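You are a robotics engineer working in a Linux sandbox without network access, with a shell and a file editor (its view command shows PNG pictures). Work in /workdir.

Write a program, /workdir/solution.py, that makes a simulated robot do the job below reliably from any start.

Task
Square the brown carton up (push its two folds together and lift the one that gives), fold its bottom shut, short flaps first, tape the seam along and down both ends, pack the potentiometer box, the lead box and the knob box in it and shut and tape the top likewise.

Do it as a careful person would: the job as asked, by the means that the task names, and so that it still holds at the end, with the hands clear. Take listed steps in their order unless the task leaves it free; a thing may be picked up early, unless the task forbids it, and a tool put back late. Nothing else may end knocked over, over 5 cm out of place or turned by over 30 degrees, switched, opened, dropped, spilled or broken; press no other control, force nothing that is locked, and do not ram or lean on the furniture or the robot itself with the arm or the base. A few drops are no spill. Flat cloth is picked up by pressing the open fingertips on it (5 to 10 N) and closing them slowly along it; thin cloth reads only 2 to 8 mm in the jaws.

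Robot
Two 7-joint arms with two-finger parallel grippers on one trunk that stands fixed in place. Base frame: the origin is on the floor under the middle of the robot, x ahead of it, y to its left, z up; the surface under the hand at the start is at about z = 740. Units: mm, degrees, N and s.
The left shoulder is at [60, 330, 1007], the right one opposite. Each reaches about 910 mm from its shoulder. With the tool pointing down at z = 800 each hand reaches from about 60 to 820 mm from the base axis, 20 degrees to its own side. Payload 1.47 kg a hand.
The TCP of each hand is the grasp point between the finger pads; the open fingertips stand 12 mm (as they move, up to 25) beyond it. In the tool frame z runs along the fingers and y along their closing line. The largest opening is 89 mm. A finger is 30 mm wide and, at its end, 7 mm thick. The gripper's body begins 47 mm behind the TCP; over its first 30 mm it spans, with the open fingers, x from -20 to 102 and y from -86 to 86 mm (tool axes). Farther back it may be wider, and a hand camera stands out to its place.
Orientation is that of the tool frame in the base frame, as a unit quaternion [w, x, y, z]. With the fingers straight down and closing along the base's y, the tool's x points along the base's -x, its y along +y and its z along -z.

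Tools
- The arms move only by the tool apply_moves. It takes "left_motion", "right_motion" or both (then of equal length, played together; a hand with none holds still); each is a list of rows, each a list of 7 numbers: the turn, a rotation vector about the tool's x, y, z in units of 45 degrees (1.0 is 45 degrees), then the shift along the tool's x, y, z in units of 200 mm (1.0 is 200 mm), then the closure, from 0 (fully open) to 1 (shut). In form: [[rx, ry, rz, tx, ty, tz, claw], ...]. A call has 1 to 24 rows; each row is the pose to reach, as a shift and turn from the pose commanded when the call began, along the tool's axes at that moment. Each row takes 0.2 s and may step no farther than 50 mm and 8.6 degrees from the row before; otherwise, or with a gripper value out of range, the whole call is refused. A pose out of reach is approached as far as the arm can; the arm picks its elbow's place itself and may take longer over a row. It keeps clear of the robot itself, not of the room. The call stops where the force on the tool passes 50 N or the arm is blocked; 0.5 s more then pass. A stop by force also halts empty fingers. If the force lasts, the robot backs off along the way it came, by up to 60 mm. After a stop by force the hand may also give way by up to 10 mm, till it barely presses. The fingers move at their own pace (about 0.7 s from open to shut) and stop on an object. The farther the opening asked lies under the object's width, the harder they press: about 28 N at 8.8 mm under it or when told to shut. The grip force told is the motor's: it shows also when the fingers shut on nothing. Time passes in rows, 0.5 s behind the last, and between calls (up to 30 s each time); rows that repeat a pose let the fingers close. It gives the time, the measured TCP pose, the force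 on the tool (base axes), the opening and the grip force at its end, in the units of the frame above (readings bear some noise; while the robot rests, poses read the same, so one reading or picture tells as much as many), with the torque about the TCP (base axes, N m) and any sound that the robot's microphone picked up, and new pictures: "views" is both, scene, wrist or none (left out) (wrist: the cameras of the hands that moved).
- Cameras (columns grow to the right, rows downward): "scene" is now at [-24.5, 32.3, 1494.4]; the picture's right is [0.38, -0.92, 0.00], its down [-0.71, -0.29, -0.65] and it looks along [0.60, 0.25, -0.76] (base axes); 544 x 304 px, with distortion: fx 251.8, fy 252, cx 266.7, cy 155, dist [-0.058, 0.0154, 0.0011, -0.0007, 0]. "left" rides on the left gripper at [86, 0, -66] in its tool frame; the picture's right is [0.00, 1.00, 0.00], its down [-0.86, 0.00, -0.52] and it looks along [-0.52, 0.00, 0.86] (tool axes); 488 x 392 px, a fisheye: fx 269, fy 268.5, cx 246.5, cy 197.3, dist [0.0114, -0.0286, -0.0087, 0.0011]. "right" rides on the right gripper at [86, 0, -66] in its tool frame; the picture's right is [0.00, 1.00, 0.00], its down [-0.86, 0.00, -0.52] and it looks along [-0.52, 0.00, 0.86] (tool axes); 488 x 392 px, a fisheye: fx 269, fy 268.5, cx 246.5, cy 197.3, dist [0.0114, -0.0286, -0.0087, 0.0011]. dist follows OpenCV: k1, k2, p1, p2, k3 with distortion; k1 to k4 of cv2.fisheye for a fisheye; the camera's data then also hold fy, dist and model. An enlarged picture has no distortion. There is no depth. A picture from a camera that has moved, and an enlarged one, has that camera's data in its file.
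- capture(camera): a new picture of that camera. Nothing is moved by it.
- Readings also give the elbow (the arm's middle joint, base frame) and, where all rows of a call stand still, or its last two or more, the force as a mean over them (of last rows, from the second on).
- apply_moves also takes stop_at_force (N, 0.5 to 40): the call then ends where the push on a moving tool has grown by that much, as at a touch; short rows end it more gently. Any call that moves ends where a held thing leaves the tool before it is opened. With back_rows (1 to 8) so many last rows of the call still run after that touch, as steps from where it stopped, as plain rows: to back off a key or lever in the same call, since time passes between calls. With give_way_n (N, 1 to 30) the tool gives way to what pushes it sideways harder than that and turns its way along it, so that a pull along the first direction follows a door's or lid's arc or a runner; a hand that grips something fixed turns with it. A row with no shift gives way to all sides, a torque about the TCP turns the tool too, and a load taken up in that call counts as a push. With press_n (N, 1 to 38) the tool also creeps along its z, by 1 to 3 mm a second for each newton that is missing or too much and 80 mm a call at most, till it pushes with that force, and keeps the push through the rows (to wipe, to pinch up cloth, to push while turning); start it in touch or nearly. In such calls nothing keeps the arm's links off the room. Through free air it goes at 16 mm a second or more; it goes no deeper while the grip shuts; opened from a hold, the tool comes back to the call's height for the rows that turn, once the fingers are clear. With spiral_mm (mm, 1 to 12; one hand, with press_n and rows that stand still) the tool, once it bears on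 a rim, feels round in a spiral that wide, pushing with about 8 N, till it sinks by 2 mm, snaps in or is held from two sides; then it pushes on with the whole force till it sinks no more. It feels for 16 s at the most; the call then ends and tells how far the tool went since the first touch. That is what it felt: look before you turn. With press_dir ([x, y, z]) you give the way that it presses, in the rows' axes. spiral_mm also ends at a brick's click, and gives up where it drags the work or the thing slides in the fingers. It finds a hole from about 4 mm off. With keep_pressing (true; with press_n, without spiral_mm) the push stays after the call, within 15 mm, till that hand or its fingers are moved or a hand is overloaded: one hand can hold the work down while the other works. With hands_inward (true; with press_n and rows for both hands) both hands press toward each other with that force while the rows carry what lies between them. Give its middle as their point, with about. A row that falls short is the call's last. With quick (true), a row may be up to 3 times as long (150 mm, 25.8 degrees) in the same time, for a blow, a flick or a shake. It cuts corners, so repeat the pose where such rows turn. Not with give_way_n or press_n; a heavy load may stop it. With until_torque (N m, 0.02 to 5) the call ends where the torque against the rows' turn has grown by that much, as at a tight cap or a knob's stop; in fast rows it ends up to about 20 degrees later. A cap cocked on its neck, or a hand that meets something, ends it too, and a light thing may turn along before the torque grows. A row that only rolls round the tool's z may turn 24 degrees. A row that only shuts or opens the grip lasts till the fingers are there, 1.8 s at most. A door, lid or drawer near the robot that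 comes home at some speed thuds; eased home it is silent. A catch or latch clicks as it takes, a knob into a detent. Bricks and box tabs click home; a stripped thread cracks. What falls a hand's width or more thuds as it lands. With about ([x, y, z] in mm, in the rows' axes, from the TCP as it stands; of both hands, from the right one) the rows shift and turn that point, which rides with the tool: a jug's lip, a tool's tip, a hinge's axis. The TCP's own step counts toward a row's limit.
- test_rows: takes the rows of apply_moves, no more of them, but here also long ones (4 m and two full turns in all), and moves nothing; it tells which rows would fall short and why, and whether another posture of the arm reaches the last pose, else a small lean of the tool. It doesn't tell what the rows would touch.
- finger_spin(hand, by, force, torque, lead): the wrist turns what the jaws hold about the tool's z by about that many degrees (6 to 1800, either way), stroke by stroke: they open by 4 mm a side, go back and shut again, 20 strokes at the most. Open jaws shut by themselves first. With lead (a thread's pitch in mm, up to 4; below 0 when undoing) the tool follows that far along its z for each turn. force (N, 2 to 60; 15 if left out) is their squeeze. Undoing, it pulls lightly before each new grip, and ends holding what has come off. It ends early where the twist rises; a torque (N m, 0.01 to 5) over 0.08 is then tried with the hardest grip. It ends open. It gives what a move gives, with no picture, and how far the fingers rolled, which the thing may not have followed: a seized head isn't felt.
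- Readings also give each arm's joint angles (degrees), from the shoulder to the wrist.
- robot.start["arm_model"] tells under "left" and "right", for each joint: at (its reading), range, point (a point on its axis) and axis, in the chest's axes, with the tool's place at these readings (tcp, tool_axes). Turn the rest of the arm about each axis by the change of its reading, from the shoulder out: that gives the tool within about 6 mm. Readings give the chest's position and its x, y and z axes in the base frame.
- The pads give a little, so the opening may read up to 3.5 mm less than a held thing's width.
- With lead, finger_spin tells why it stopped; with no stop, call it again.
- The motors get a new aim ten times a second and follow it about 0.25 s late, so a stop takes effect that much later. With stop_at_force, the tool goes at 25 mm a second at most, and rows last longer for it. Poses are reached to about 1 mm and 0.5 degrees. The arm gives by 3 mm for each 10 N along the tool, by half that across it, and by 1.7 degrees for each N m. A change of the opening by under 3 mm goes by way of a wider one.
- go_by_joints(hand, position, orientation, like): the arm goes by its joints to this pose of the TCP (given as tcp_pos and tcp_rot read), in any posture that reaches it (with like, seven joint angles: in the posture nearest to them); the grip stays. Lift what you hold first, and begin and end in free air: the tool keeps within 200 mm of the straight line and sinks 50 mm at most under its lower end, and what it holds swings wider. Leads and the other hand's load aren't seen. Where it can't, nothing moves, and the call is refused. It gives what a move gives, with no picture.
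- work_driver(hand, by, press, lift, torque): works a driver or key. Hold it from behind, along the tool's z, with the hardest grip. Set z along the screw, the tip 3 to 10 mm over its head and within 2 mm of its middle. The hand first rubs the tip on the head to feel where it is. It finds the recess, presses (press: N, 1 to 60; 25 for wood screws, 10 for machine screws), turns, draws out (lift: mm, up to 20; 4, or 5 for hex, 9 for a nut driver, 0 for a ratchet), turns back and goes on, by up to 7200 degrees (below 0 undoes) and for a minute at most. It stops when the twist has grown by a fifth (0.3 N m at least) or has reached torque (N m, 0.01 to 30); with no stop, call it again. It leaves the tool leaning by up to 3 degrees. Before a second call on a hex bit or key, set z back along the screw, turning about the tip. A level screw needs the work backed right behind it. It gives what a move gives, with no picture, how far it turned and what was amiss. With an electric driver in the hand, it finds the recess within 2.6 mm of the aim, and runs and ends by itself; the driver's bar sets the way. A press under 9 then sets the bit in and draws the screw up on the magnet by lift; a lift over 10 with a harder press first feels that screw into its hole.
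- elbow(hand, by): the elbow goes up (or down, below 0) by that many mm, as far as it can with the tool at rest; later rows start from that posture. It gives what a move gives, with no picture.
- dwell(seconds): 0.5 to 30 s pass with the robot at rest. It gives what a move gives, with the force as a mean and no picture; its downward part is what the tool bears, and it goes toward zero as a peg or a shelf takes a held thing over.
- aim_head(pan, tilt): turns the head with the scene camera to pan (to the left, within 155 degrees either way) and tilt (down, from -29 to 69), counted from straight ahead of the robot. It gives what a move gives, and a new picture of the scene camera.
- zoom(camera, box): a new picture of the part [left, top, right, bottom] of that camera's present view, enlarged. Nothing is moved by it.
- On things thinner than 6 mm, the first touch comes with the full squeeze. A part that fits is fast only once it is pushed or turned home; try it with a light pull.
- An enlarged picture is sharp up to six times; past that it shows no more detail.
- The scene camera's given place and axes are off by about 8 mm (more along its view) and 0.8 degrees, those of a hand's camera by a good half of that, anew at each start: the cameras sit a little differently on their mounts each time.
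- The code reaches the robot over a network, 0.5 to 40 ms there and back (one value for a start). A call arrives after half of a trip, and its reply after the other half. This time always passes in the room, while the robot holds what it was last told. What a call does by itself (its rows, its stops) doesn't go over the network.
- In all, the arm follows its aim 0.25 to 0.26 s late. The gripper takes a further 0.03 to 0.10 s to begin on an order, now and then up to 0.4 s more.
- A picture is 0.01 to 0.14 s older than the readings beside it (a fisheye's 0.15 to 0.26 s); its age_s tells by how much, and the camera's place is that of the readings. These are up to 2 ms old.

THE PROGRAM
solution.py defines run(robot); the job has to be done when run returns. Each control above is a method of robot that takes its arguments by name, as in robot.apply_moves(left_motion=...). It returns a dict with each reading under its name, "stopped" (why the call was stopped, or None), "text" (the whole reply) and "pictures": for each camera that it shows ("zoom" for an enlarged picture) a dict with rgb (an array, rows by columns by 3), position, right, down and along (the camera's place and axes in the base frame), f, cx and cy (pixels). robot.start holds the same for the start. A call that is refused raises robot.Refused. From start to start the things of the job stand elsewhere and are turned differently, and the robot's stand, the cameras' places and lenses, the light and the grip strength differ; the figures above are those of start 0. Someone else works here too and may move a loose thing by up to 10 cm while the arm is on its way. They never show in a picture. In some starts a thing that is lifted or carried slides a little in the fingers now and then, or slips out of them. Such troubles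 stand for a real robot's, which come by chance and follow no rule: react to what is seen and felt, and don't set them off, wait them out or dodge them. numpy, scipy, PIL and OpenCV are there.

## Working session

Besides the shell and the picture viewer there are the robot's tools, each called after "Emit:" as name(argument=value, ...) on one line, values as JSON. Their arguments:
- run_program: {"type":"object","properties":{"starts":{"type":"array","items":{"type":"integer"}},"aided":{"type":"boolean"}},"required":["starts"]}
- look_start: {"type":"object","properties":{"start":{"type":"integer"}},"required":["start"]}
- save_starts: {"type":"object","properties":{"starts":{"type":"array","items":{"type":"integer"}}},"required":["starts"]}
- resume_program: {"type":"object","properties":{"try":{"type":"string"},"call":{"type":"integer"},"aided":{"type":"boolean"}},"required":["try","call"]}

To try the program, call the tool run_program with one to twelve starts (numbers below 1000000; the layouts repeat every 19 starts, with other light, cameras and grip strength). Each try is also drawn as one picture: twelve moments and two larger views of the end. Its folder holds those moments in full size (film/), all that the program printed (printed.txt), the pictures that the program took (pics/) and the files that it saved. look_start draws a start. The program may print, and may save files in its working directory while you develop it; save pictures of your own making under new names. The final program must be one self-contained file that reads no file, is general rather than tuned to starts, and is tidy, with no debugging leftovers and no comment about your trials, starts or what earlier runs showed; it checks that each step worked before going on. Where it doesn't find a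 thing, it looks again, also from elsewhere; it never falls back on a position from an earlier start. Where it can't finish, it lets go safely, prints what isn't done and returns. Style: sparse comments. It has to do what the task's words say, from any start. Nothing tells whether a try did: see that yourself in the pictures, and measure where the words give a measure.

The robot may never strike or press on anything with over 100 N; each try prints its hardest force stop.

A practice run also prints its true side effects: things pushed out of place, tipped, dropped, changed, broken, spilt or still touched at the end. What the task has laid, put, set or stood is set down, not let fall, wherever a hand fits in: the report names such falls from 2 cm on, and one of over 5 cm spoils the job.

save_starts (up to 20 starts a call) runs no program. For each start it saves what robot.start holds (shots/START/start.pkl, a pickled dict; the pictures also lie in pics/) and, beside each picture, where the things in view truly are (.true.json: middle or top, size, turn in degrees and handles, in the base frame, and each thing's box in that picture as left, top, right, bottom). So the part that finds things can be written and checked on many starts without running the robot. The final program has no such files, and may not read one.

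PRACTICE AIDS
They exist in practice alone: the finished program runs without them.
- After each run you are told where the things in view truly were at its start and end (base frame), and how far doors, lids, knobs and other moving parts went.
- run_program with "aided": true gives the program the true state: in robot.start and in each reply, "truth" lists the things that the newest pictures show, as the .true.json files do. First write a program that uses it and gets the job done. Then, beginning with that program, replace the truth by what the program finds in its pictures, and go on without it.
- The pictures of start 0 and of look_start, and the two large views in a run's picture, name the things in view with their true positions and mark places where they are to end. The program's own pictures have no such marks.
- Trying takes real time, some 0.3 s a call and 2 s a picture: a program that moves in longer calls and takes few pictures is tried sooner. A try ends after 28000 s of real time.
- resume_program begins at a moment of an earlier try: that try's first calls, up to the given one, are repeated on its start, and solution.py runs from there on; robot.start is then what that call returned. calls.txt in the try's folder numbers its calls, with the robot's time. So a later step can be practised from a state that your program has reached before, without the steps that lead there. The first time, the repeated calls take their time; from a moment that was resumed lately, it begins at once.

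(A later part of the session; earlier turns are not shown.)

```bash
cd /workdir && sed -n 860,1290p solution.py
```

```text
            steady = alike(before, self.carton, 5)
        raise Failed("the carton doesn't stay in its place")

    def survey(self):
        A, E = self.arms, self.eyes
        A.jump_upright("right", READY["right"], OUTWARD["right"], 15)
        # the left elbow swings over with the hand well inward, clear of the wall
        for first in (-45, 135):
            A.jump_upright("left", np.array([420, 90, 1150.0]), OUTWARD["left"], first)
        self.stand_back()
        A.call("aim_head", pan=0, tilt=52)
        for camera in ("scene", *HANDS):
            E.look(camera)
        for shift in (0, 50, -40):
            spots = {"left": ([440, 130, 890], [400, 75, 1000]), "right": ([420, -250, 880], [380, -75, 1000])}
            shown = {h: [(p + shift * X, tool([0.3, -s, -0.9], [0.7, s, 0]), 0.0) for p in spots[h]] for h, s in SIDE.items()}
            for h in HANDS:
                A.prepare(h, from_above(shown[h]))
            views = []
            for k in range(2):
                A.move(**{h: [shown[h][k]] * 3 for h in HANDS})
                views += [(E.close_up(E.tips(h), 40), E.tips(h)) for h in HANDS]
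            A.move(**{h: [(np.array([500, 190 * s, 980.0]), OUTWARD[h])] * 3 for h, s in SIDE.items()})
            for h in HANDS:
                E.calibrate(h, [(E.look(h), E.tips(h))])
            self.stand_back()
            if E.calibrate("scene", views):
                break
        else:
            raise Failed("the head's camera doesn't show the fingers")
        self.carton = (480, 0, 0)
        self.see_carton(flat_model, turns=range(-80, 91, 5), known=False)
        self.carton = beside(self.carton, 76)
        self.gun = self.see("tape gun", "gun", gun_model, (520, -350, 0), turns=ALL_ROUND, known=False)
        room = Room(E.look(), self.gun)
        self.place, self.clearing = room.work_place(), np.array([max(room.edge + 175, 550), -270, 0.0])
        self.edge, self.wall, A.chain["left"].wall = room.edge, room.wall, room.wall

    def make_room(self):
        """Slides the flat carton under the fingertips till there is room beside its folds."""
        A = self.arms
        for _ in range(2):
            way = Room(self.eyes.look(), self.gun).squaring_way(self.carton, self.place)
            if not way:
                return

            def over(height):
                return {h: on_tips([0, 125 * s, 11 + height], OUTWARD[h], 60) for h, s in SIDE.items()}
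            F = self.approach(both(over(125), over(45)))
            A.move(frame=F, **both(over(5)), mm=12)
            depth = -1.5
            while depth < 9 and min(A.force(h)[2] for h in HANDS) < 5:
                depth += 1.5
                A.move(frame=F, **both(*[over(-depth)] * 3))
            poses = np.vstack([np.linspace(self.carton, way[0], 4), np.linspace(*way, 4)[1:]])
            A.move(**{h: [framed(frame_at(pose), w) for pose in poses] for h, w in over(-depth).items()}, mm=10, deg=2.5)
            A.shift(40 * Z, *HANDS)
            self.stand_back()
            self.carton = way[-1]
            self.see_carton(flat_model)

    def pop_open(self):
        """Pushes the folds together and lifts the right one, which gives."""
        A = self.arms
        corner, claw = np.array([-15, 0, tip(70)]), closure(70)

        def left(y, z, lean=4):
            R = turn(X, -lean) @ OUTWARD["left"]
            return np.array([0, y, z]) - R @ corner, R, claw

        def right(point):
            R = turn(X, -6) @ OUTWARD["right"]
            return point - R @ corner, R, claw
        F = self.approach({"left": [left(193, 160), left(193, 75), left(189, 9, 14), left(197, 100, 14)], "right": [right([0, -193, z]) for z in (160, 75, 0)]})
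        A.hover(frame=F, left=[left(193, 15)], right=[right([0, -193, 13.5])], mm=15, stop_at_force=12)
        A.move(frame=F, left=[left(193, 3), left(189, 3)], right=[right([0, -193, 1.5]), right([0, -173, 1.5])], mm=4)
        A.move(frame=F, right=[right([0, y, z]) for y, z in ((-173, 21.5), (-149, 21.5), (-169, 31.5))], mm=4)
        hinge = np.array([0, -32, -6])
        angles = np.linspace(20, 75, 12)
        A.move(frame=F, right=[right(hinge + 144 * rise(a)) for a in angles],
               left=[left(189, np.interp(a, [20, 75], [3, 9]), np.interp(a, [20, 75], [4, 14])) for a in angles], stop_at_force=15)
        A.move(frame=F, right=[right(hinge + 150 * rise(a)) for a in (65, 55, 45, 40)] + [right(hinge + 150 * rise(40) + [0, -30, 40])])
        A.move(frame=F, left=[left(197, 12, 14), left(197, 100, 14)])
        self.carton, self.opening = beside(self.carton, 77), 25.0

    def overfold(self, start, seconds):
        """Hooks the upper right fold and holds the walls well past square, since they spring back."""
        A = self.arms
        H, slide = turn(X, 15) @ tool(-Z, X), 80 if start < 45 else 0

        def slid(a):
            return -slide * ramp(a, 42, 86) * Y

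        def hook(a, down, y=0.0):
            return np.array([0, y - 109, 3 - down]) + 150 * rise(a) + slid(a) - H @ [0, 30, tip(60)], H, closure(60)

        def stop(a, off=0.0, up=0.0):
            R = turn(X, -np.interp(a, [50, 88], [14, 25])) @ OUTWARD["left"]
            return np.array([0, 112 + off, np.interp(a, [50, 88], [9, 26]) + up]) + slid(a) - R @ [-15, 0, tip(70)], R, closure(70)
        if start < 70:
            F = self.approach({"left": [stop(20, 8, 140), stop(20, 8, 40), stop(20), stop(88), stop(88, 120, 220)],
                               "right": [hook(start, -140, -16), hook(start, -45, -16), hook(88, 8), hook(134, 19)]})
            A.move(frame=F, left=[stop(20, 8), stop(20, 2)], right=[hook(start, 9, -14)], mm=10)
            angles = np.linspace(start, 88, 16)
            A.move(frame=F, left=[stop(a) for a in angles], right=[hook(a, 8, np.interp(a, [30, 60], [9, 3])) for a in angles])
            A.move(frame=F, right=[hook(88, 17)], mm=3)
            A.move(frame=F, left=[stop(88, 25, 40), stop(88, 120, 220)])
            self.stand_back("left")
        else:
            F = self.approach({"right": [hook(start, -120, -12), hook(start, -30, -12), hook(134, 19)]})
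            A.move(frame=F, right=[hook(start, 6, -10), hook(start, 8), hook(88, 17)], mm=5)
        A.play(frame=F, right=[hook(a, 19) for a in np.linspace(90, 134, 12)], stop_at_force=25)
        A.call("dwell", seconds=seconds)
        A.move(frame=F, right=[hook(a, 12) for a in np.linspace(130, 91, 8)] + [hook(91, 12), hook(91, -40)], mm=12)
        self.carton, self.opening = beside(self.carton, -slide), 90.0

    def see_tube(self):
        """Measures the lying carton and how far it is opened."""
        for angle in (self.opening, 25, 88, 55, 3):
            values = self.eyes.find("brown", tube_model, np.r_[self.carton, angle], [25])
            if values is not None:
                self.carton, self.opening, self.shape = values[:3], values[3], tube_model(values[3])
                return
        raise Failed("the lying carton can't be seen as expected")

    def square(self):
        for _ in range(7):
            self.see_tube()
            if abs(self.opening - 90.5) < 4:
                return
            if self.opening < 12:
                self.carton = beside(self.carton, -76)
                self.see_carton(flat_model)
                self.make_room()
                self.pop_open()
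            else:
                self.overfold(self.opening, 20 if self.opening < 80 else 10)
            self.stand_back()
        raise Failed("the carton doesn't stay square")

    def carry(self, height, n, half, d, path):
        """Squeezes the carton at that height between the walls that face n (in its frame), and takes it
        through the (grip's middle, turn) waypoints that path gives for its frame onto the table."""
        A = self.arms

        def grips(gap, at=np.zeros(3), Q=np.eye(3)):
            return {h: side_grip(at + Q @ n * s * (half + gap), Q @ n * s, Q @ d) for h, s in SIDE.items()}

        def squeeze():
            return (A.force("left") - A.force("right")) @ F[1] @ n / 2

        def away(at, Q):
            return grips(40, at + 45 * Z - 45 * Q @ d, Q)
        F = frame_at(self.carton, height)
        ahead = [(F[1].T @ (at - F[0]), F[1].T @ Q) for at, Q in path(*F)]
        F = self.approach(both(grips(45, 100 * Z), grips(24), *[grips(0, *w) for w in ahead], away(*ahead[-1])), height)
        gap = 0.0
        A.move(frame=F, **both(*[grips(gap)] * 3), mm=5)
        while squeeze() < 7.5:
            gap -= np.clip((9.5 - squeeze()) / 2.2, 1, 4)
            if gap < -14:
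                raise Failed("the carton isn't between the hands")
            A.move(frame=F, **both(*[grips(gap)] * 3))
        *way, (at, Q) = path(*F)
        A.move(**both(*[grips(gap, *w) for w in way], grips(gap, at + 10 * Z, Q)), mm=20, squeezing=True)
        A.play(**both(grips(gap, at - 7 * Z, Q)), mm=1.5, stop_at_force=3)
        A.move(**both(grips(4, at, Q), grips(22, at, Q)), mm=6)
        A.forget(*HANDS)
        A.move(**both(away(at, Q)))
        self.stand_back()

    def tip_over(self, half, heights, x, turned):
        """Turns the carton a quarter turn, its near side up, unless it shows the turned shape already;
        heights are its middle's before, between and after."""
        try:
            self.see_carton(lambda: self.shape)
        except Failed:
            self.see_carton(lambda: turned)
            return
        end = np.array([x, 20, TABLE + heights[2]])

        def path(start, axes):
            yaw, way = rotvec(axes)[2], [(start + 20 * Z, axes)]
            for t in np.linspace(0, 1, 13)[1:]:
                at = start + (end - start) * t
                at[2] = max(at[2] + 20, TABLE + np.interp(t, [0, 0.25, 0.8, 1], np.repeat(heights, [1, 2, 1])))
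                way.append((at, turn(Z, yaw * (1 - t)) @ turn(Y, 90 * t)))
            return way + [(end, way[-1][1])]
        self.carry(heights[0], Y, half, turn(Y, -35) @ -Z, path)
        self.carton, self.shape = np.r_[end[:2], 0], turned

    def straighten(self, slack=12):
        """Turns the standing carton till its seam points at the robot, and sets it on the work place."""
        for _ in range(5):
            self.see_standing((3, 3, 12, 12))
            yaw = self.carton[2]
            if abs(yaw) < slack / 3 and np.abs(self.carton[:2] - self.place).max() < slack:
                return
            n, half, by, place = Y, 78.7, -yaw, self.place
            if abs(yaw) > 52:
                n, half, by, place = np.sign(yaw) * X, 113.7, np.sign(yaw) * 43 - yaw, (490, 15)
            end = np.r_[place, TABLE + self.middle + 10]

            def path(start, axes):
                way = [(start + (end - start) * t + 12 * Z, turn(Z, by * t) @ axes) for t in np.linspace(0, 1, 7)]
                return way + [(end, way[-1][1])]
            self.carry(self.middle + 10, n, half, -Z, path)
            self.carton = np.r_[place, yaw + by]
        raise Failed("the carton doesn't stand straight")

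    def stand_up(self):
        self.attempt(self.tip_over, 113.7, (78.7, 163, ON_FLAPS), 475, [p @ turn(Z, 90) for p in standing_model(ON_FLAPS)(*np.zeros(5))])
        self.carton[2] += 90
        self.attempt(self.straighten)

    def turn_over(self):
        self.attempt(self.tip_over, 78.7, (ON_FLAPS, 182, ON_END), 490, lying_model())
        self.attempt(self.tip_over, 78.7, (ON_END, 138, ON_BOTTOM + 8), 495, standing_model(ON_BOTTOM)(*np.zeros(5)))
        self.middle, self.flaps = ON_BOTTOM, np.zeros(4)
        self.attempt(self.straighten)

    def fold_short(self, deepest):
        """Bends the short upper flaps in by deepest; they spring back to little over half of that."""
        A = self.arms
        self.see_standing()

        def at(a, off=0.0, up=0.0):
            lean = np.interp(a, [110, 165], [0.1, 0])
            return {h: on_flap(112 * s * X + (47 + up) * Z, s * X, a, np.interp(a, [0, 90], [64, 53]),
                               tool((0.12 + lean - lean * s) * X - 0.12 * s * Y - Z, s * X), off) for h, s in SIDE.items()}
        clear = {h: moved(w, 60 * SIDE[h] * Y + 20 * Z) for h, w in at(0, 0, 45).items()}
        F = self.approach(both(at(0, 18, 45), at(0, 18, 28), at(90), at(deepest), clear), self.middle)
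        A.move(frame=F, **both(at(0, 15), *[at(a) for a in np.arange(0, 111, 10)]), stop_at_force=20)
        self.flaps[:2] = 0.55 * deepest
        A.play(frame=F, **both(*[at(a) for a in np.linspace(112, deepest, 9)]), stop_at_force=10)
        A.call("dwell", seconds=3)
        A.move(frame=F, **both(*[at(a) for a in np.linspace(deepest - 10, 0.5 * deepest, 7)], at(0.5 * deepest, 0, 30), at(0, 0, 45), clear))
        self.stand_back()
        self.see_standing((12, 12, 5, 5))
        if self.flaps[:2].min() < 40:
            raise Failed("the short flaps aren't folded")

    def fold_long(self):
        """Folds the long flaps, which spring back to about half-way. They jam on the edges of short flaps that
        stand proud, so such flaps are held down, first by a hand and then by the first long flap."""
        A = self.arms
        self.see_standing((1, 1, 15, 15))
        in_turn, self.proud = self.proud, True
        by_hand = in_turn and self.flaps[2:].max() < 25
        start = [long_flap(0, max(-self.flaps[2:].min(), 0), up) for up in (65, 42, 0)]
        arc = both(start[2], *[long_flap(a) for a in np.linspace(0, 98, 14)], long_flap(98))
        paths = both(*start, long_flap(90), long_flap(0, 15, 65))
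        hold = [on_tips([0, 36, z], leaning(Y, 6), 89) for z in (190, 140, 85, 43)]
        if by_hand:
            paths["left"] = [*hold, hold[0], *paths["left"]]
        F = self.approach(paths, self.middle)
        if by_hand:
            A.move(frame=F, left=hold[2:], mm=15, stop_at_force=20)
            A.move(frame=F, right=arc["right"], stop_at_force=18)
            A.move(frame=F, left=hold[2::-1] + paths["left"][5:7], mm=30)
            A.move(frame=F, left=arc["left"], stop_at_force=18)
        elif in_turn:
            for h in HANDS[::1 if self.flaps[2] > self.flaps[3] else -1]:
                A.move(frame=F, **{h: arc[h]}, stop_at_force=18)
        else:
            A.move(frame=F, **arc, stop_at_force=16)
        self.flaps[:] = 90, 90, 45, 45
        A.move(frame=F, **both(*[long_flap(a) for a in (80, 70, 60, 50, 40)], long_flap(0, 15, 65)))
        self.stand_back()
        self.see_standing((1, 1, 15, 15))
        if self.flaps[2:].min() < 28:
            raise Failed("the long flaps aren't folded")

    def shut(self, deepest):
        self.attempt(self.fold_short, deepest)
        self.proud = deepest < 150
        self.attempt(self.fold_long, tries=4)

    def hand_for(self, gun):
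        """The right hand's pose that puts the held gun at a frame."""
        origin, axes = self.held or GRIP
        R = gun[1] @ axes.T
        return gun[0] - R @ origin, R

    def see_gun(self):
        """The gun's pose, the model that it fits and, if it stands on its edge, the side that its hub is on."""
        E = self.eyes
        pose, share = E.measure("gun", gun_model, self.gun)
        if share > SURE["gun"]:
            return pose, gun_model, 0
        for cameras in (("scene", "right"), ("right",), ("scene",), ("left",)):
            pics, fits = [E.look(camera) for camera in cameras], []
            for model, side in GUN_POSES:
                for rough, _ in likely_places(pics, "gun", model, self.gun, ALL_ROUND):
                    fits += [(score, pose, model, side) for pose, score in likely_places(pics, "gun", model, rough, range(-30, 31, 5))
                             if score > 0.37 and any(shows(pic, "red", placed(model, pose)[1].mean(0)) for pic in pics)]
            if fits:
                _, rough, model, side = max(fits, key=lambda found: found[0])
                pose, share = max((E.measure("gun", model, rough, camera=camera) for camera in cameras), key=lambda found: found[1])
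                return pose if share > 0.2 else rough, model, side
        raise Failed("the tape gun can't be seen")

    def tidy_gun(self):
        """Gives the gun's pose once it lies in its place, hub up."""
        for _ in range(10):
            self.stand_back()
            gun, model, side = self.see_gun()
            if model is gun_model:
                moved_by_others = not self.astray and not alike(gun, self.gun, 25)
                if moved_by_others and self.arms.plan("right", self.gun_way(gun), -50)[0] < 120:
                    self.gun = gun
                if alike(gun, self.gun, 25):
                    self.astray = False
                    return gun
            self.astray = True
            self.see_standing()
            if side:
                self.topple_gun(np.vstack(placed(model, gun)), frame_at(gun)[1], side)
            elif model is upset_gun_model and alike(gun, self.clearing, 30):
                self.right_gun(gun)
            else:
                b, goal = (-17, self.gun) if model is gun_model else (17, self.clearing)
                try:
                    self.drag_gun(gun, b, goal)
                except Failed:
                    self.withdraw()
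                    self.pull_gun(framed(frame_at(gun), ([35.5, 0, 58],))[0])
        raise Failed("the tape gun isn't back in its place")

    def stances(self, point, along):
        """Hands and tool axes for closing across a direction at a point, the upright ones first."""
        away = unit(point - frame_at(self.carton, point[2] - TABLE)[0])
        for lean, h, camera in itertools.product((0, 15, 30, -15), HANDS[::-1], (along, -along)):
            inward = unit((self.arms.chain[h].point[0] - point) * [1, 1, 0])
            yield h, leaning(camera, 0, math.tan(math.radians(lean)) * (inward if lean > 0 else -away))

    def gap_to(self, points):
        """How far the points stay off the standing carton and the room under its splayed flaps."""
        origin, axes = frame_at(self.carton)
        half = 80 + 76 * math.sin(math.radians(max(-self.flaps[2:].min(), 0)))
        high = self.middle + 54 + 75 * math.cos(math.radians(np.abs(self.flaps).min()))
        return (np.abs((points - origin) @ axes) - [114, half, high]).max(1).min()

    def take_hold(self, what, ways):
        """Of the (hand, waypoints from a grip on), takes the first that the arm follows well and clear of the carton,
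        and shuts the hand at its grip."""
        A = self.arms
        for h, (grip, *way) in ways:
            path = [drawn_back(grip, 110), grip, *way]
            hand = np.vstack([np.r_[HAND * [1, 1 - 0.4 * grip[2], 1], WRIST] @ w[1].T + w[0] for w in path])
            clear = self.gap_to(hand) > 0 and hand[:, 2].min() > TABLE + 35 and hand[:, 1].max() < self.wall - 10
            if clear and A.plan(h, from_above(path))[0] < 150:
                A.prepare(h, from_above(path))
                A.hover(**{h: [path[0], drawn_back(grip, 60)]})
                A.move(**{h: [grip]}, mm=5, stop_at_force=10)
                A.move(**{h: [(*grip[:2], 1.0)] * 2})
                return h, [w[:2] for w in way]
        raise Failed(f"the {what} lies out of reach")

    def pull(self, what, top, by):
        """Presses the shut fingertips on a thing's top, leaning as little as they can, and slides it along the table."""
        A = self.arms
        leans = [0 * X] + [math.tan(math.radians(lean)) * turn(Z, a) @ X for lean in (17, 31, 44) for a in range(0, 360, 45)]

        def sliding(camera, lean):
            end = on_tips(top + by, leaning(camera, 0, lean * (0.3 if lean @ by > 0 else 1)), 0)
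            return on_tips(top + 4 * Z, leaning(camera, 0, lean), 0), end, drawn_back(end, 120)
        hands = [h for h in HANDS[::-1] if SIDE[h] * top[1] > -150]
        h, way = self.take_hold(what, ((h, sliding(camera, lean)) for lean in leans for h in hands for camera in (X, -X, -Y, Y)))
        A.play(**{h: [(None,)] * 8 + way[:1]}, mm=12, press_n=9, press_dir=(-A.cmd[h][1][2]).tolist())
        A.forget(h)
        A.move(**{h: [drawn_back(A.cmd[h], 120)]})

    def topple_gun(self, corners, axes, side):
        """Takes a gun that stands on its edge by its top and tips it over, if it can be onto its plate."""
        top = corners[corners[:, 2] > corners[:, 2].max() - 20].mean(0)

        def tipping(R, hub):
            grip, edge = on_tips(top - 25 * Z, R, 89), np.r_[top[:2], TABLE] - 27 * hub
            way = [framed((edge, turn(np.cross(hub, Z), a)), moved(grip, -edge)) for a in range(0, 46, 9)]
            return way + [drawn_back(way[-1], 60), (way[-1][0] + 160 * Z, R)]
        h, way = self.take_hold("tape gun", ((h, tipping(R, s * axes[:, 1])) for s in (side, -side) for h, R in self.stances(top, axes[:, 0])))
        self.arms.play(**{h: way[:-2]}, stop_at_force=15)
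        self.arms.forget(h)
        self.arms.move(**{h: [(None, None, 0.0)] * 3 + way[-2:]}, mm=10)

    def drag_gun(self, gun, b, goal):
        """Slides the gun by its handle, which lies at b, out from the carton and towards a pose, as far as a hand can follow."""
        A, (origin, axes), yaw = self.arms, frame_at(gun), gun[2] + wrapped(goal[2] - gun[2])
        leftmost = origin[1] + (block((-153, 155), (-62, 62), (0,)) @ axes[1]).max()
        clear = gun - max(leftmost - self.carton[1] + 100, 0) * Y * (gun[1] > goal[1] + 40)
        via = self.clearing if abs(yaw - gun[2]) > 30 else goal
        stops = [gun, clear, np.r_[via[:2], gun[2]], np.r_[via[:2], yaw], np.r_[goal[:2], yaw]]
        frames = [frame_at(pose) for p, q in zip(stops, stops[1:]) for pose in np.linspace(p, q, 1 + math.ceil(np.abs((q - p) * [1, 1, 2]).max() / 25))[1:]]

        def slide(a, R, share):
            grip = on_tips(np.array([a, b, 10.0]), axes.T @ R, 55)
            way = [framed(frame, moved(grip, 3 * Z)) for frame in frames[:math.ceil(share * len(frames))]]
            return [framed((origin, axes), grip), *way, moved(way[-1], 120 * Z)]
        h, way = self.take_hold("tape gun", ((h, slide(a, R, share)) for share in (1, 0.65, 0.4, 0.2)
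                                             for h, R in self.stances(origin, axes[:, 0]) for a in (-85, -130, -56)))
        if A.width(h) > 15:
            A.play(**{h: way[:-1]}, stop_at_force=15, holding=True)
        A.forget(h)
        A.move(**{h: [(None, None, closure(55))] * 3 + [(A.cmd[h][0] + 120 * Z,)]}, mm=20)

    def pull_gun(self, top):
        """Slides the gun by the top of its roll out from the carton, or else nearer."""
        by = (self.carton[1] - 240 - top[1]) * Y if top[1] > self.carton[1] - 200 else np.r_[self.clearing[:2] - top[:2], 0]
        self.pull("tape gun", top, by * min(160 / np.linalg.norm(by), 1))

    def right_gun(self, gun):
        """Rolls an upset gun sideways just over the table, well past its edge, and lets it settle as the open hand rolls back."""
        A, axes = self.arms, frame_at(gun)[1]
        grip = self.hand_for(frame_at(beside(gun, 34)))
        above, near = moved(grip, axes @ [20, 0, 130]), moved(grip, axes @ [-30, 0, 40])
        parts = np.vstack([drum(90, -26, 56, (-29, 29)), drum(197, 34, 14, (-29, 29)), block((-98,), (-11, 11), (-15, 15))])

        def rolled(t, up):
            Q = turn(Y, 36 * t) @ turn(X, 145 * t)
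            return np.r_[grip[0][:2], TABLE + up - (parts @ Q[2]).min()], axes @ Q @ axes.T @ grip[1]
        way = [rolled(t, 15) for t in np.linspace(0, 1, 16)]
        A.prepare("right", [above, grip, *way], wrist=-50)
        A.hover(right=[(*near, closure(60))])
        A.move(right=[grip], mm=5, stop_at_force=10)
        A.move(right=[(*grip, 1.0)] * 2)
        if abs(A.width("right") - 22) > 4:
            raise Failed("the upset tape gun can't be gripped")
        A.move(right=way, mm=10, deg=5, holding=True, stop_at_force=25)
        A.play(right=[rolled(1, -12)], mm=3, stop_at_force=3, holding=True)
        A.forget("right")
```

```bash
cd /workdir && sed -n 1290,1700p solution.py
```

```text
        A.forget("right")
        A.move(right=[(None, None, 0.0)] * 4 + [rolled(t, 0) for t in np.linspace(1, 0.2, 13)] + [moved(near, 20 * Z), above], mm=20, deg=6)
        A.jump_upright("right", READY["right"], OUTWARD["right"], 15)

    def gun_way(self, gun):
        """The hand's way down to the lying gun and up with it, forward so that the wrist stays off the shoulder."""
        F = frame_at(gun)
        p, R = self.hand_for(F)
        return [(p + F[1] @ by, R) for by in ([70, 0, 100], [12, 0, 42], [0, 0, 0], [10, 0, 25], [60, 0, 65])] + GUN_WAY + [self.hand_for(ON_SHOW)]

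    def grip_gun(self):
        """Grips the gun, and gives the way up."""
        A = self.arms
        for _ in range(4):
            gun = self.tidy_gun()
            above, near, grip, *up = way = self.gun_way(gun)
            A.prepare("right", way, wrist=-50)
            A.hover(right=[(*near, closure(60))])
            if self.unmoved("gun", gun_model, gun, ("right", "scene")):
                A.move(right=[grip], mm=5, stop_at_force=10)
                A.move(right=[(*grip, 1.0)] * 2)
                if abs(A.width("right") - 22) < 4:
                    self.held, self.astray = GRIP, True
                    return up
                A.move(right=[(*grip, closure(60))] * 2 + [near])
            A.move(right=[above])
        raise Failed("the tape gun can't be gripped")

    def pick_gun(self):
        A, way = self.arms, self.grip_gun()
        A.move(right=way[:1], mm=10, holding=True)
        A.hover(right=way[1:] + way[-1:] * 2, mm=30, deg=6, holding=True)
        A.forget("right")
        self.shown = A.joints("right")
        self.check_grip()

    def check_grip(self):
        """Measures how the gun has slid and turned between the pads."""
        A, E = self.arms, self.eyes

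        def held(v):
            return turn(Y, v[2]) @ GRIP[0] + GRIP[1] @ [v[0], 0, v[1]], turn(Y, v[2]) @ GRIP[1]

        def solids(v):
            origin, axes = framed(A.pose("right"), held(v))[:2]
            return [s @ axes.T + origin for s in gun_model()]
        pic = E.close_up(solids([0, 0, 0]), 40)
        values, share = fit([colour(pic, "gun")], lambda v: [[project(pic, s) for s in solids(v)]], np.zeros(3), [10, 3, 4], REACHES)
        if share > 0.15:
            # the plate hides the root of the handle, which draws the fit towards the nose
            self.held = held(values - [3.4, 0, 0])

    def put_gun(self):
        A = self.arms
        _, _, (p, R), *way = self.gun_way(self.gun)
        if self.shown is not None:
            A.move(right=way[-1:], mm=30, deg=6, holding=True)
            A.jump("right", *way[-1], self.shown)
            A.move(right=GUN_WAY[::-1], mm=30, deg=6, holding=True)
        A.hover(right=way[1::-1], mm=30, deg=6, holding=True)
        A.play(right=[(p + 8 * Z, R), (p - 10 * Z, R)], mm=3, stop_at_force=4, holding=True)
        self.release_gun()

    def release_gun(self):
        A = self.arms
        self.held = self.shown = None
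        A.sync("right")
        p, R = A.cmd["right"]
        away = np.clip(HIGH - p[2], 40, 110) * Z + 70 * R[:, 2] * [1, 1, 0] * (p[2] < 800)
        A.move(right=[(p, R, closure(60))] * 3 + [(p + 40 * Z + 0.15 * away * [1, 1, 0],), (p + away, R, 0.0)], mm=20)
        A.jump_upright("right", READY["right"], OUTWARD["right"], 15)

    def lay_tape(self):
        """Rolls the tape up the far wall, along the seam and down the near wall."""
        A = self.arms
        if self.astray:
            self.tidy_gun()
        self.straighten(18)
        self.pick_gun()
        lean, upright, rest = leaning(X, -35), tool(-Z, X), self.flaps[2:].min()

        def hold(a, press=0.0):
            return on_tips([-60, 0, 53 + 54 * math.cos(math.radians(a)) - press], lean, min(154 - 108 * math.sin(math.radians(a)), 89))

        def far_end(x, y, z):
            return np.array([x, y, z + tip(89)]), upright, 0.0
        aside = [moved(hold(90), [-15, 0, 40]), moved(hold(90), [-15, 150, 90])]
        behind = [far_end(75, 170, 150), far_end(137, 120, 110), far_end(137, 0, 90), far_end(96, 0, 70), far_end(96, 0, 48)]
        F = self.approach({"left": [moved(hold(rest), 90 * Z), moved(hold(rest), 30 * Z), hold(90), *aside]}, self.middle)
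        A.move(frame=F, left=[moved(hold(rest), 10 * Z), *[hold(a) for a in np.linspace(rest, 90, 6)], hold(90, 5)], mm=8, stop_at_force=25)
        run = TapeRun(self, F)
        try:
            run.come_in()
            run.roll((113.7, TAIL, 0, 3, 88))
            for z in (TAIL, 24, 42):
                run.roll((113.7, z, 0, 5, 88))
            run.roll((113.7, 48.8, 0, 5, 88), (113.7, 48.8, 30, 5, 87), (110, 52.8, 60, 5, 86))
            run.roll((110, 52.8, 90, 6, 85), (105, 52.8, 90, 6, 84))
            for x in (85, 60, 35):
                run.roll((x, 52.8, 90, 7, 82))
            if "rip" not in A.heard:
                raise Failed("no tape comes off the roll")
            self.flaps[:] = 90
            A.move(frame=F, left=aside)
            self.stand_back("left")
            for x, phi in ((10, 74), (-15, 64), (-40, 54), (-65, 46), (-85, 42)):
                run.roll((x, 52.8, 90, 6, phi))
            A.prepare("left", from_above([framed(F, w) for w in behind]))
            A.hover(frame=F, left=behind[:3])
            begun = self.shows_tape(self.eyes.look("left"), F, [114, 0, 16], [114, 0, 40])
            # held down at its far end, the carton neither tips nor slides as the roller rounds the near edge
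            A.hover(frame=F, left=behind[3:4], mm=15)
            for z in range(48, 32, -3):
                A.move(frame=F, left=[far_end(96, 0, z)] * 3, mm=4)
                if A.force("left")[2] > 9:
                    break
            run.offset[0] = min(run.offset[0] + 2, 1)
            run.roll((-100, 52.8, 90, 4.5, 42))
            run.roll((-110, 52.8, 90, 4, 42), (-110, 52.8, 120, 4, 42))
            run.roll((-113.7, 48.8, 150, 4, 42))
            run.roll((-113.7, 48.8, 180, 4, 42), (-113.7, 44, 180, 4, 42))
            for z in (36, 26, 16):
                run.roll((-113.7, z, 180, 4.5, 42))
            self.laid = begun
            run.finish()
        finally:
            run.leave()
        A.back_out("left")
        self.stand_back("left")
        self.put_gun()

    def tape(self):
        if not self.laid:
            self.lay_tape()
        begun, self.laid = self.laid, False
        self.see_standing((1, 1, 10, 10))
        if self.flaps[2:].min() < 60:
            raise Failed("the tape doesn't hold the flaps down")
        pic, F = self.eyes.close_up(placed(lambda: self.shape, self.carton), 10), frame_at(self.carton, self.middle)
        if not (begun and self.shows_tape(pic, F, [-102, 0, 53], [102, 0, 53]) and self.shows_tape(pic, F, [-114, 0, 16], [-114, 0, 40])):
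            raise Failed("the tape can't be seen all along the seam and down both ends")

    def shows_tape(self, pic, frame, start, end):
        """Whether a line on the carton is of a deeper brown than the card on both sides of it."""
        line = np.linspace(start, end, 25)
        tints = [sample(pic["tint"], project(pic, (line + y * Y) @ frame[1].T + frame[0])[None])[0, :, :2].sum(1) for y in (-42, -8, 8, 42)]
        contrast = np.minimum(tints[1] - tints[0], tints[2] - tints[3])
        return np.mean(contrast > 0.25) > 0.85

    def seal(self):
        try:
            self.attempt(self.tape, tries=6)
        finally:
            self.attempt(self.tidy_gun)

    def splay(self):
        """Bends the long top flaps outward, so that the hand fits in."""
        A = self.arms
        self.see_standing((5, 5, 15, 15))

        def spread(a, off=0.0, up=0.0):
            return {h: on_flap(77 * s * Y + (51 + up) * Z, -s * Y, a, np.interp(a, [0, 70], [62, 52]), leaning(s * Y, 27), off)
                    for h, s in SIDE.items()}
        F = self.approach(both(spread(0, -50, 110), spread(0, 14, 50), spread(75), spread(35, 0, 90)), ON_BOTTOM)
        A.move(frame=F, **both(spread(0, 14), *[spread(a) for a in np.linspace(0, 75, 11)]), stop_at_force=20)
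        self.flaps[2:] = -40
        A.call("dwell", seconds=12)
        A.move(frame=F, **both(*[spread(a) for a in (65, 55, 45, 35)], spread(35, 0, 90)))
        self.stand_back()
        self.see_standing((5, 5, 15, 15))
        if self.flaps[2:].max() > -30:
            raise Failed("the top flaps don't stay open")

    def box_way(self, box, height, others):
        """The best of the grips on a box that have room, with its cost and the way round that it goes into the carton."""
        A, options = self.arms, []
        inward = unit(np.r_[A.chain["left"].point[0][:2] - box[:2], 0]) if box[1] < self.wall - 110 else -Y
        for flip in (0, 180):
            B = frame_at(box + [0, 0, flip])
            fingers = np.vstack([patch(-27, 7, 40, 50), patch(-27, 7, -50, -40)]) @ B[1].T + B[0]
            for lean in (0, 5, 10, 15) if gap_to_boxes(fingers, others) > 2 else ():
                tilt = turn(B[1][:, 0], -lean * np.sign(inward @ B[1][:, 1]))
                p, R, _ = framed((B[0] + 25 * Z, tilt @ B[1]), moved(box_grip(height), -25 * Z))
                hand = HAND @ R.T + p
                gap = min(self.gap_to(hand * [1, 1, 0] + TABLE * Z) + 8, self.wall - 6 - hand[:, 1].max())
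                for yaw in (90, -90) if gap > 0 else ():
                    inside = framed(frame_at(self.carton + [0, 0, yaw]), box_grip(height))
                    way = [(p + 190 * Z, R), (p, R), (p + 210 * Z, R), moved(inside, 215 * Z), inside]
                    options.append((A.plan("left", from_above(way))[0] + 2 * max(33 - gap, 0) + 4 * lean, way, yaw))
                if options and min(option[0] for option in options[-2:]) < 40:
                    break
        return min((option for option in options if option[0] < 300), key=lambda option: option[0], default=None)

    def shows_inside(self, hue):
        rim = lattice(np.r_[-105:106:3], np.r_[-70:71:3], 100) @ frame_at(self.carton)[1].T + frame_at(self.carton)[0]
        for h in HANDS:
            pic = self.eyes.close_up([rim.reshape(-1, 3)], 10, h)
            if plan_view(pic, colour(pic, hue), rim).mean() > 0.02:
                return True
        return False

    def see_box(self, name):
        """The pose and the height of a box that lies on the table, or None."""
        E, hue = self.eyes, BOXES[name]
        values = E.find(hue, box_model, (500, 300, 0, 46), [5], turns=range(-90, 90, 10), known=False)
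        if values is None:
            return None
        height = 40 if values[3] < 46 else 52
        return E.measure(hue, lambda: box_model(height), values[:3], camera=E.camera)[0], height

    def see_odd_box(self, name):
        """The rough pose and the height of a box that stands on end or leans on something."""
        pics = [self.eyes.look(camera) for camera in ("scene", "left")]
        fits = [(score, pose, height) for model, height in ((lambda: box_model(52), 62), (upright_box_model, 114))
                for pose, score in likely_places(pics, BOXES[name], model, np.array([500.0, 300, 0]), range(-90, 90, 10))
                if score > 0.35 and pose[1] > self.gun[1] + 170 and self.gap_to(frame_at(pose)[0][None]) > -50]
        if not fits:
            raise Failed(f"the {name} can't be seen")
        return max(fits, key=lambda found: found[0])[1:]

    def pull_box(self, name, box, height, others):
        """Slides a box that can't be gripped as it is towards free room beside the carton."""
        top, (origin, axes) = frame_at(box, height)[0], frame_at(self.carton)
        outline = patch(-57, 57, -26, 26) @ turn(Z, box[2]).T + top

        def cost(by):
            x, y, _ = (top + by - origin) @ axes
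            swept = np.vstack([outline + share * by for share in (0.25, 0.5, 0.75, 1)])
            walls = np.abs((swept - origin) @ axes)[:, :2] - [114, 80]
            return (np.hypot(max(abs(x - 30) - 110, 0), max(255 - abs(y), origin[1] + y + 140 - self.wall, 0)) + 0.15 * np.linalg.norm(by)
                    + 2 * max(45 - gap_to_boxes(outline + by, others), 0) - 2 * min(gap_to_boxes(swept, others), 0)
                    - 8 * min(walls.max(1).min(), self.wall - swept[:, 1].max(), swept[:, 0].min() - self.edge + 30, 0))
        by = min((far * turn(Z, a) @ X for far in (55, 110, 170) for a in range(0, 360, 15)), key=cost)
        self.pull(name, top + 8 * unit(by), by)
        self.stand_back()
        self.see_standing()

    def grip_box(self, name):
        """Grips a box, and gives its height and the way round that it goes into the carton."""
        A, hue, names = self.arms, BOXES[name], list(BOXES)
        for _ in range(6):
            others = [seen[0] for seen in map(self.see_box, names[names.index(name) + 1:]) if seen]
            seen = self.see_box(name)
            box, height = seen or self.see_odd_box(name)
            best = seen and self.box_way(box, height, others)
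            if not best:
                self.pull_box(name, box, height, others)
                continue
            _, way, yaw = best
            above, grip = way[:2]
            A.prepare("left", from_above(way))
            A.move(left=[(*above, closure(80))])
            A.hover(left=[moved(grip, 60 * Z)], stop_at_force=15)
            A.move(left=[moved(grip, 36 * Z)], mm=12)
            if self.unmoved(hue, lambda: box_model(height), box, ("left", "scene")):
                A.move(left=[grip], mm=5, stop_at_force=8)
                A.move(left=[(*grip, 1.0)] * 2)
                if abs(A.width("left") + height - 91) < 4:
                    self.box = grip
                    return height, yaw
                A.move(left=[(*grip, closure(80))] * 2)
            A.move(left=[above])
            self.stand_back()
        raise Failed(f"the {name} can't be gripped")

    def put_box(self):
        """Sets the held box back where it was taken from."""
        A = self.arms
        A.move(left=[moved(self.box, (max(A.pos("left")[2] - self.box[0][2], 30)) * Z), moved(self.box, 30 * Z)], mm=30, holding=True)
        A.play(left=[moved(self.box, -8 * Z)], mm=3, stop_at_force=3, holding=True)
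        A.move(left=[(None, None, closure(80))] * 3 + [moved(self.box, 150 * Z)], mm=20)

    def pack(self, name, slots):
        """Lays a box across the carton, in the first of the slots (from its middle) where it comes to rest under the rim."""
        A = self.arms
        self.see_standing()
        if self.shows_inside(BOXES[name]):
            return
        height, yaw = self.grip_box(name)

        def inside(x, z):
            return framed(frame_at(self.carton), framed(([x, 0, z], turn(Z, yaw)), box_grip(height)))
        try:
            A.move(left=[moved(self.box, 30 * Z)], mm=10, holding=True)
            A.hover(left=[moved(self.box, 210 * Z), inside(0.8 * slots[0], 215)], mm=30, holding=True)
            if not self.unmoved("brown", lambda: self.shape, self.carton, ("scene", "left")):
                A.move(left=[(READY["left"] - 100 * Z,)], mm=30, holding=True)
                self.see_standing()
                A.hover(left=[inside(0.8 * slots[0], 215)], mm=30, holding=True)
        finally:
            A.forget("left")
        for x in slots:
            why = (A.play(left=[inside(0.8 * x, 150), inside(0.8 * x, 72)], mm=8, stop_at_force=8, holding=True)
                   or A.play(left=[inside(x, 57), inside(x, -3)], mm=3, stop_at_force=4, holding=True))
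            floor = (A.pos("left") - inside(x, 0)[0])[2]
            if why and "held thing" in why:
                raise stop(why)
            if floor + height < 104:
                break
            A.move(left=[inside(0.8 * x, floor + 20), inside(0.8 * x, 150)], mm=15, holding=True)
        else:
            raise Failed(f"there is no room for the {name} in the carton")
        A.move(left=[(None, None, closure(99 - height))] * 3 + [inside(x, floor + 35), inside(0.8 * x, floor + 55), inside(0.8 * x, 190)], mm=15)
        self.box = None
        self.stand_back()
        self.see_standing()
        if not self.shows_inside(BOXES[name]):
            raise Failed(f"the {name} can't be seen in the carton")

    def fill(self):
        self.attempt(self.splay)
        for name, slots in zip(BOXES, ((36,), (-38, 36), (0, 36, -38))):
            self.attempt(self.pack, name, slots, tries=5)


class TapeRun:
    """Guides the held gun's roller over the carton by feel. A station is x, z, the face's normal, the push and the handle's angle."""

    def __init__(self, job, frame):
        self.job, self.arms, self.frame = job, job.arms, frame
        self.offset, self.free, self.at = np.zeros(3), np.zeros(3), None

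    def pose(self, x, z, facing, push, phi):
        n = turn(Y, -facing) @ X
        return self.job.hand_for(rolling_at([x, 0, z] + 12 * n - push * give(phi) @ n + self.offset, phi))

    def come_in(self):
        A, F, show = self.arms, self.frame, self.job.hand_for(ON_SHOW)
        way = [moved(self.pose(90, 90, 0, 0, 72), -120 * Y), self.pose(126, 75, 0, 0, 76), self.pose(126, 35, 0, 0, 86), self.pose(126, TAIL, 0, 0, 88)]
        ahead = [self.pose(*s) for s in ((110, 53, 90, 6, 85), (-85, 53, 90, 6, 42), (-114, 45, 180, 4, 42), (-114, TAIL, 180, 4, 42),
                                         (-125, TAIL, 180, 0, 60), (-135, 100, 180, 0, 60))]
        A.prepare("right", [show, *[framed(F, w) for w in way + ahead], show])
        A.hover(frame=F, right=way[:2], mm=30, deg=6, holding=True)
        self.at = 126, 35, 0, 0, 86
        A.hover(frame=F, right=way[2:], mm=15, deg=4, holding=True)
        A.call("dwell", seconds=1)
        self.free, A.heard = A.force("right"), ""

    def roll(self, *stations):
        A = self.arms
        x, z, facing, push, phi = self.at = stations[-1]
        n = turn(Y, -facing) @ X
        least = 1.5 if facing % 90 else push - 1.7
        for _ in range(12):
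            A.move(frame=self.frame, right=[self.pose(*s) for s in (*stations, self.at)], mm=5, deg=3, holding=True, stop_at_force=20)
            force, stations = (A.force("right") - self.free) @ self.frame[1], [self.at]
            felt, contact = force @ n, math.degrees(math.atan2(force[2], force[0]))
            # a push that lags behind the face's normal means that the roller isn't round the edge yet
            if z > 43 and (x > 100 and force[0] > 3.5 and facing - contact > 35 or x < -100 and force[2] > 2.5 and facing - contact > 22):
                self.offset += 3 * turn(Y, -contact - 20) @ Z
                continue
            self.offset += np.clip(0.8 * (felt - push) * (n @ give(phi) @ n), -4, 4) * n
            if least < felt < push + 3:
                return
        raise Failed("the roller doesn't meet the carton")

    def finish(self):
        """Rolls on as far as the arm has room by its shoulder, then tilts the blade into the tape."""
        A, end = self.arms, TAIL
        try:
            self.roll((-113.7, end, 180, 4.5, 42))
        except Slipped:
            raise
        except Failed:
            end += 10
        A.heard = ""
        for phi in range(46, 67, 4):
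            blade = (rolling_at(np.zeros(3), phi)[1] @ (BLADE - ROLLER))[0]
            self.at = -113.7 - max(blade - 12, 0), end, 180, 4, phi
            A.move(frame=self.frame, right=[self.pose(*self.at)] * 2, mm=4, deg=3, holding=True, stop_at_force=10)
            if "snap" in A.heard:
                return

    def leave(self):
        """Lifts the gun off and over the carton, which also tears an uncut tape on the blade."""
        if self.at is not None:
            x, z, facing, _, phi = self.at
            x, phi = x + 16 * math.cos(math.radians(facing)), np.clip(phi, 58, 76)
            self.offset[2] = max(self.offset[2], -3)
            way = [self.pose(x, z + 16 * (0 < facing <= 90), facing, 0, phi), self.pose(x, 100, facing, 0, phi)]
            if x > 0:
                way.append(moved(self.pose(90, 100, 0, 0, 72), -140 * Y))
            self.arms.move(frame=self.frame, right=way, mm=10, holding=True)
            self.arms.forget("right")


def run(robot):
    job = Job(robot)
    steps = [("finding the things", job.attempt, job.survey),
             ("squaring the carton up", job.attempt, job.square),
             ("standing it on end", job.stand_up),
             ("folding the bottom shut", job.shut, 168),
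             ("taping the bottom", job.seal),
             ("turning the carton over", job.turn_over),
             ("packing the three boxes", job.fill),
             ("folding the top shut", job.shut, 112),
             ("taping the top", job.seal)]
    for done, (_, step, *args) in enumerate(steps):
        try:
            step(*args)
        except Failed as trouble:
            print(f"Stopped, since {trouble}. Not done: {', '.join(name for name, *_ in steps[done:])}.")
            return
    print("The carton is packed and taped.")
```

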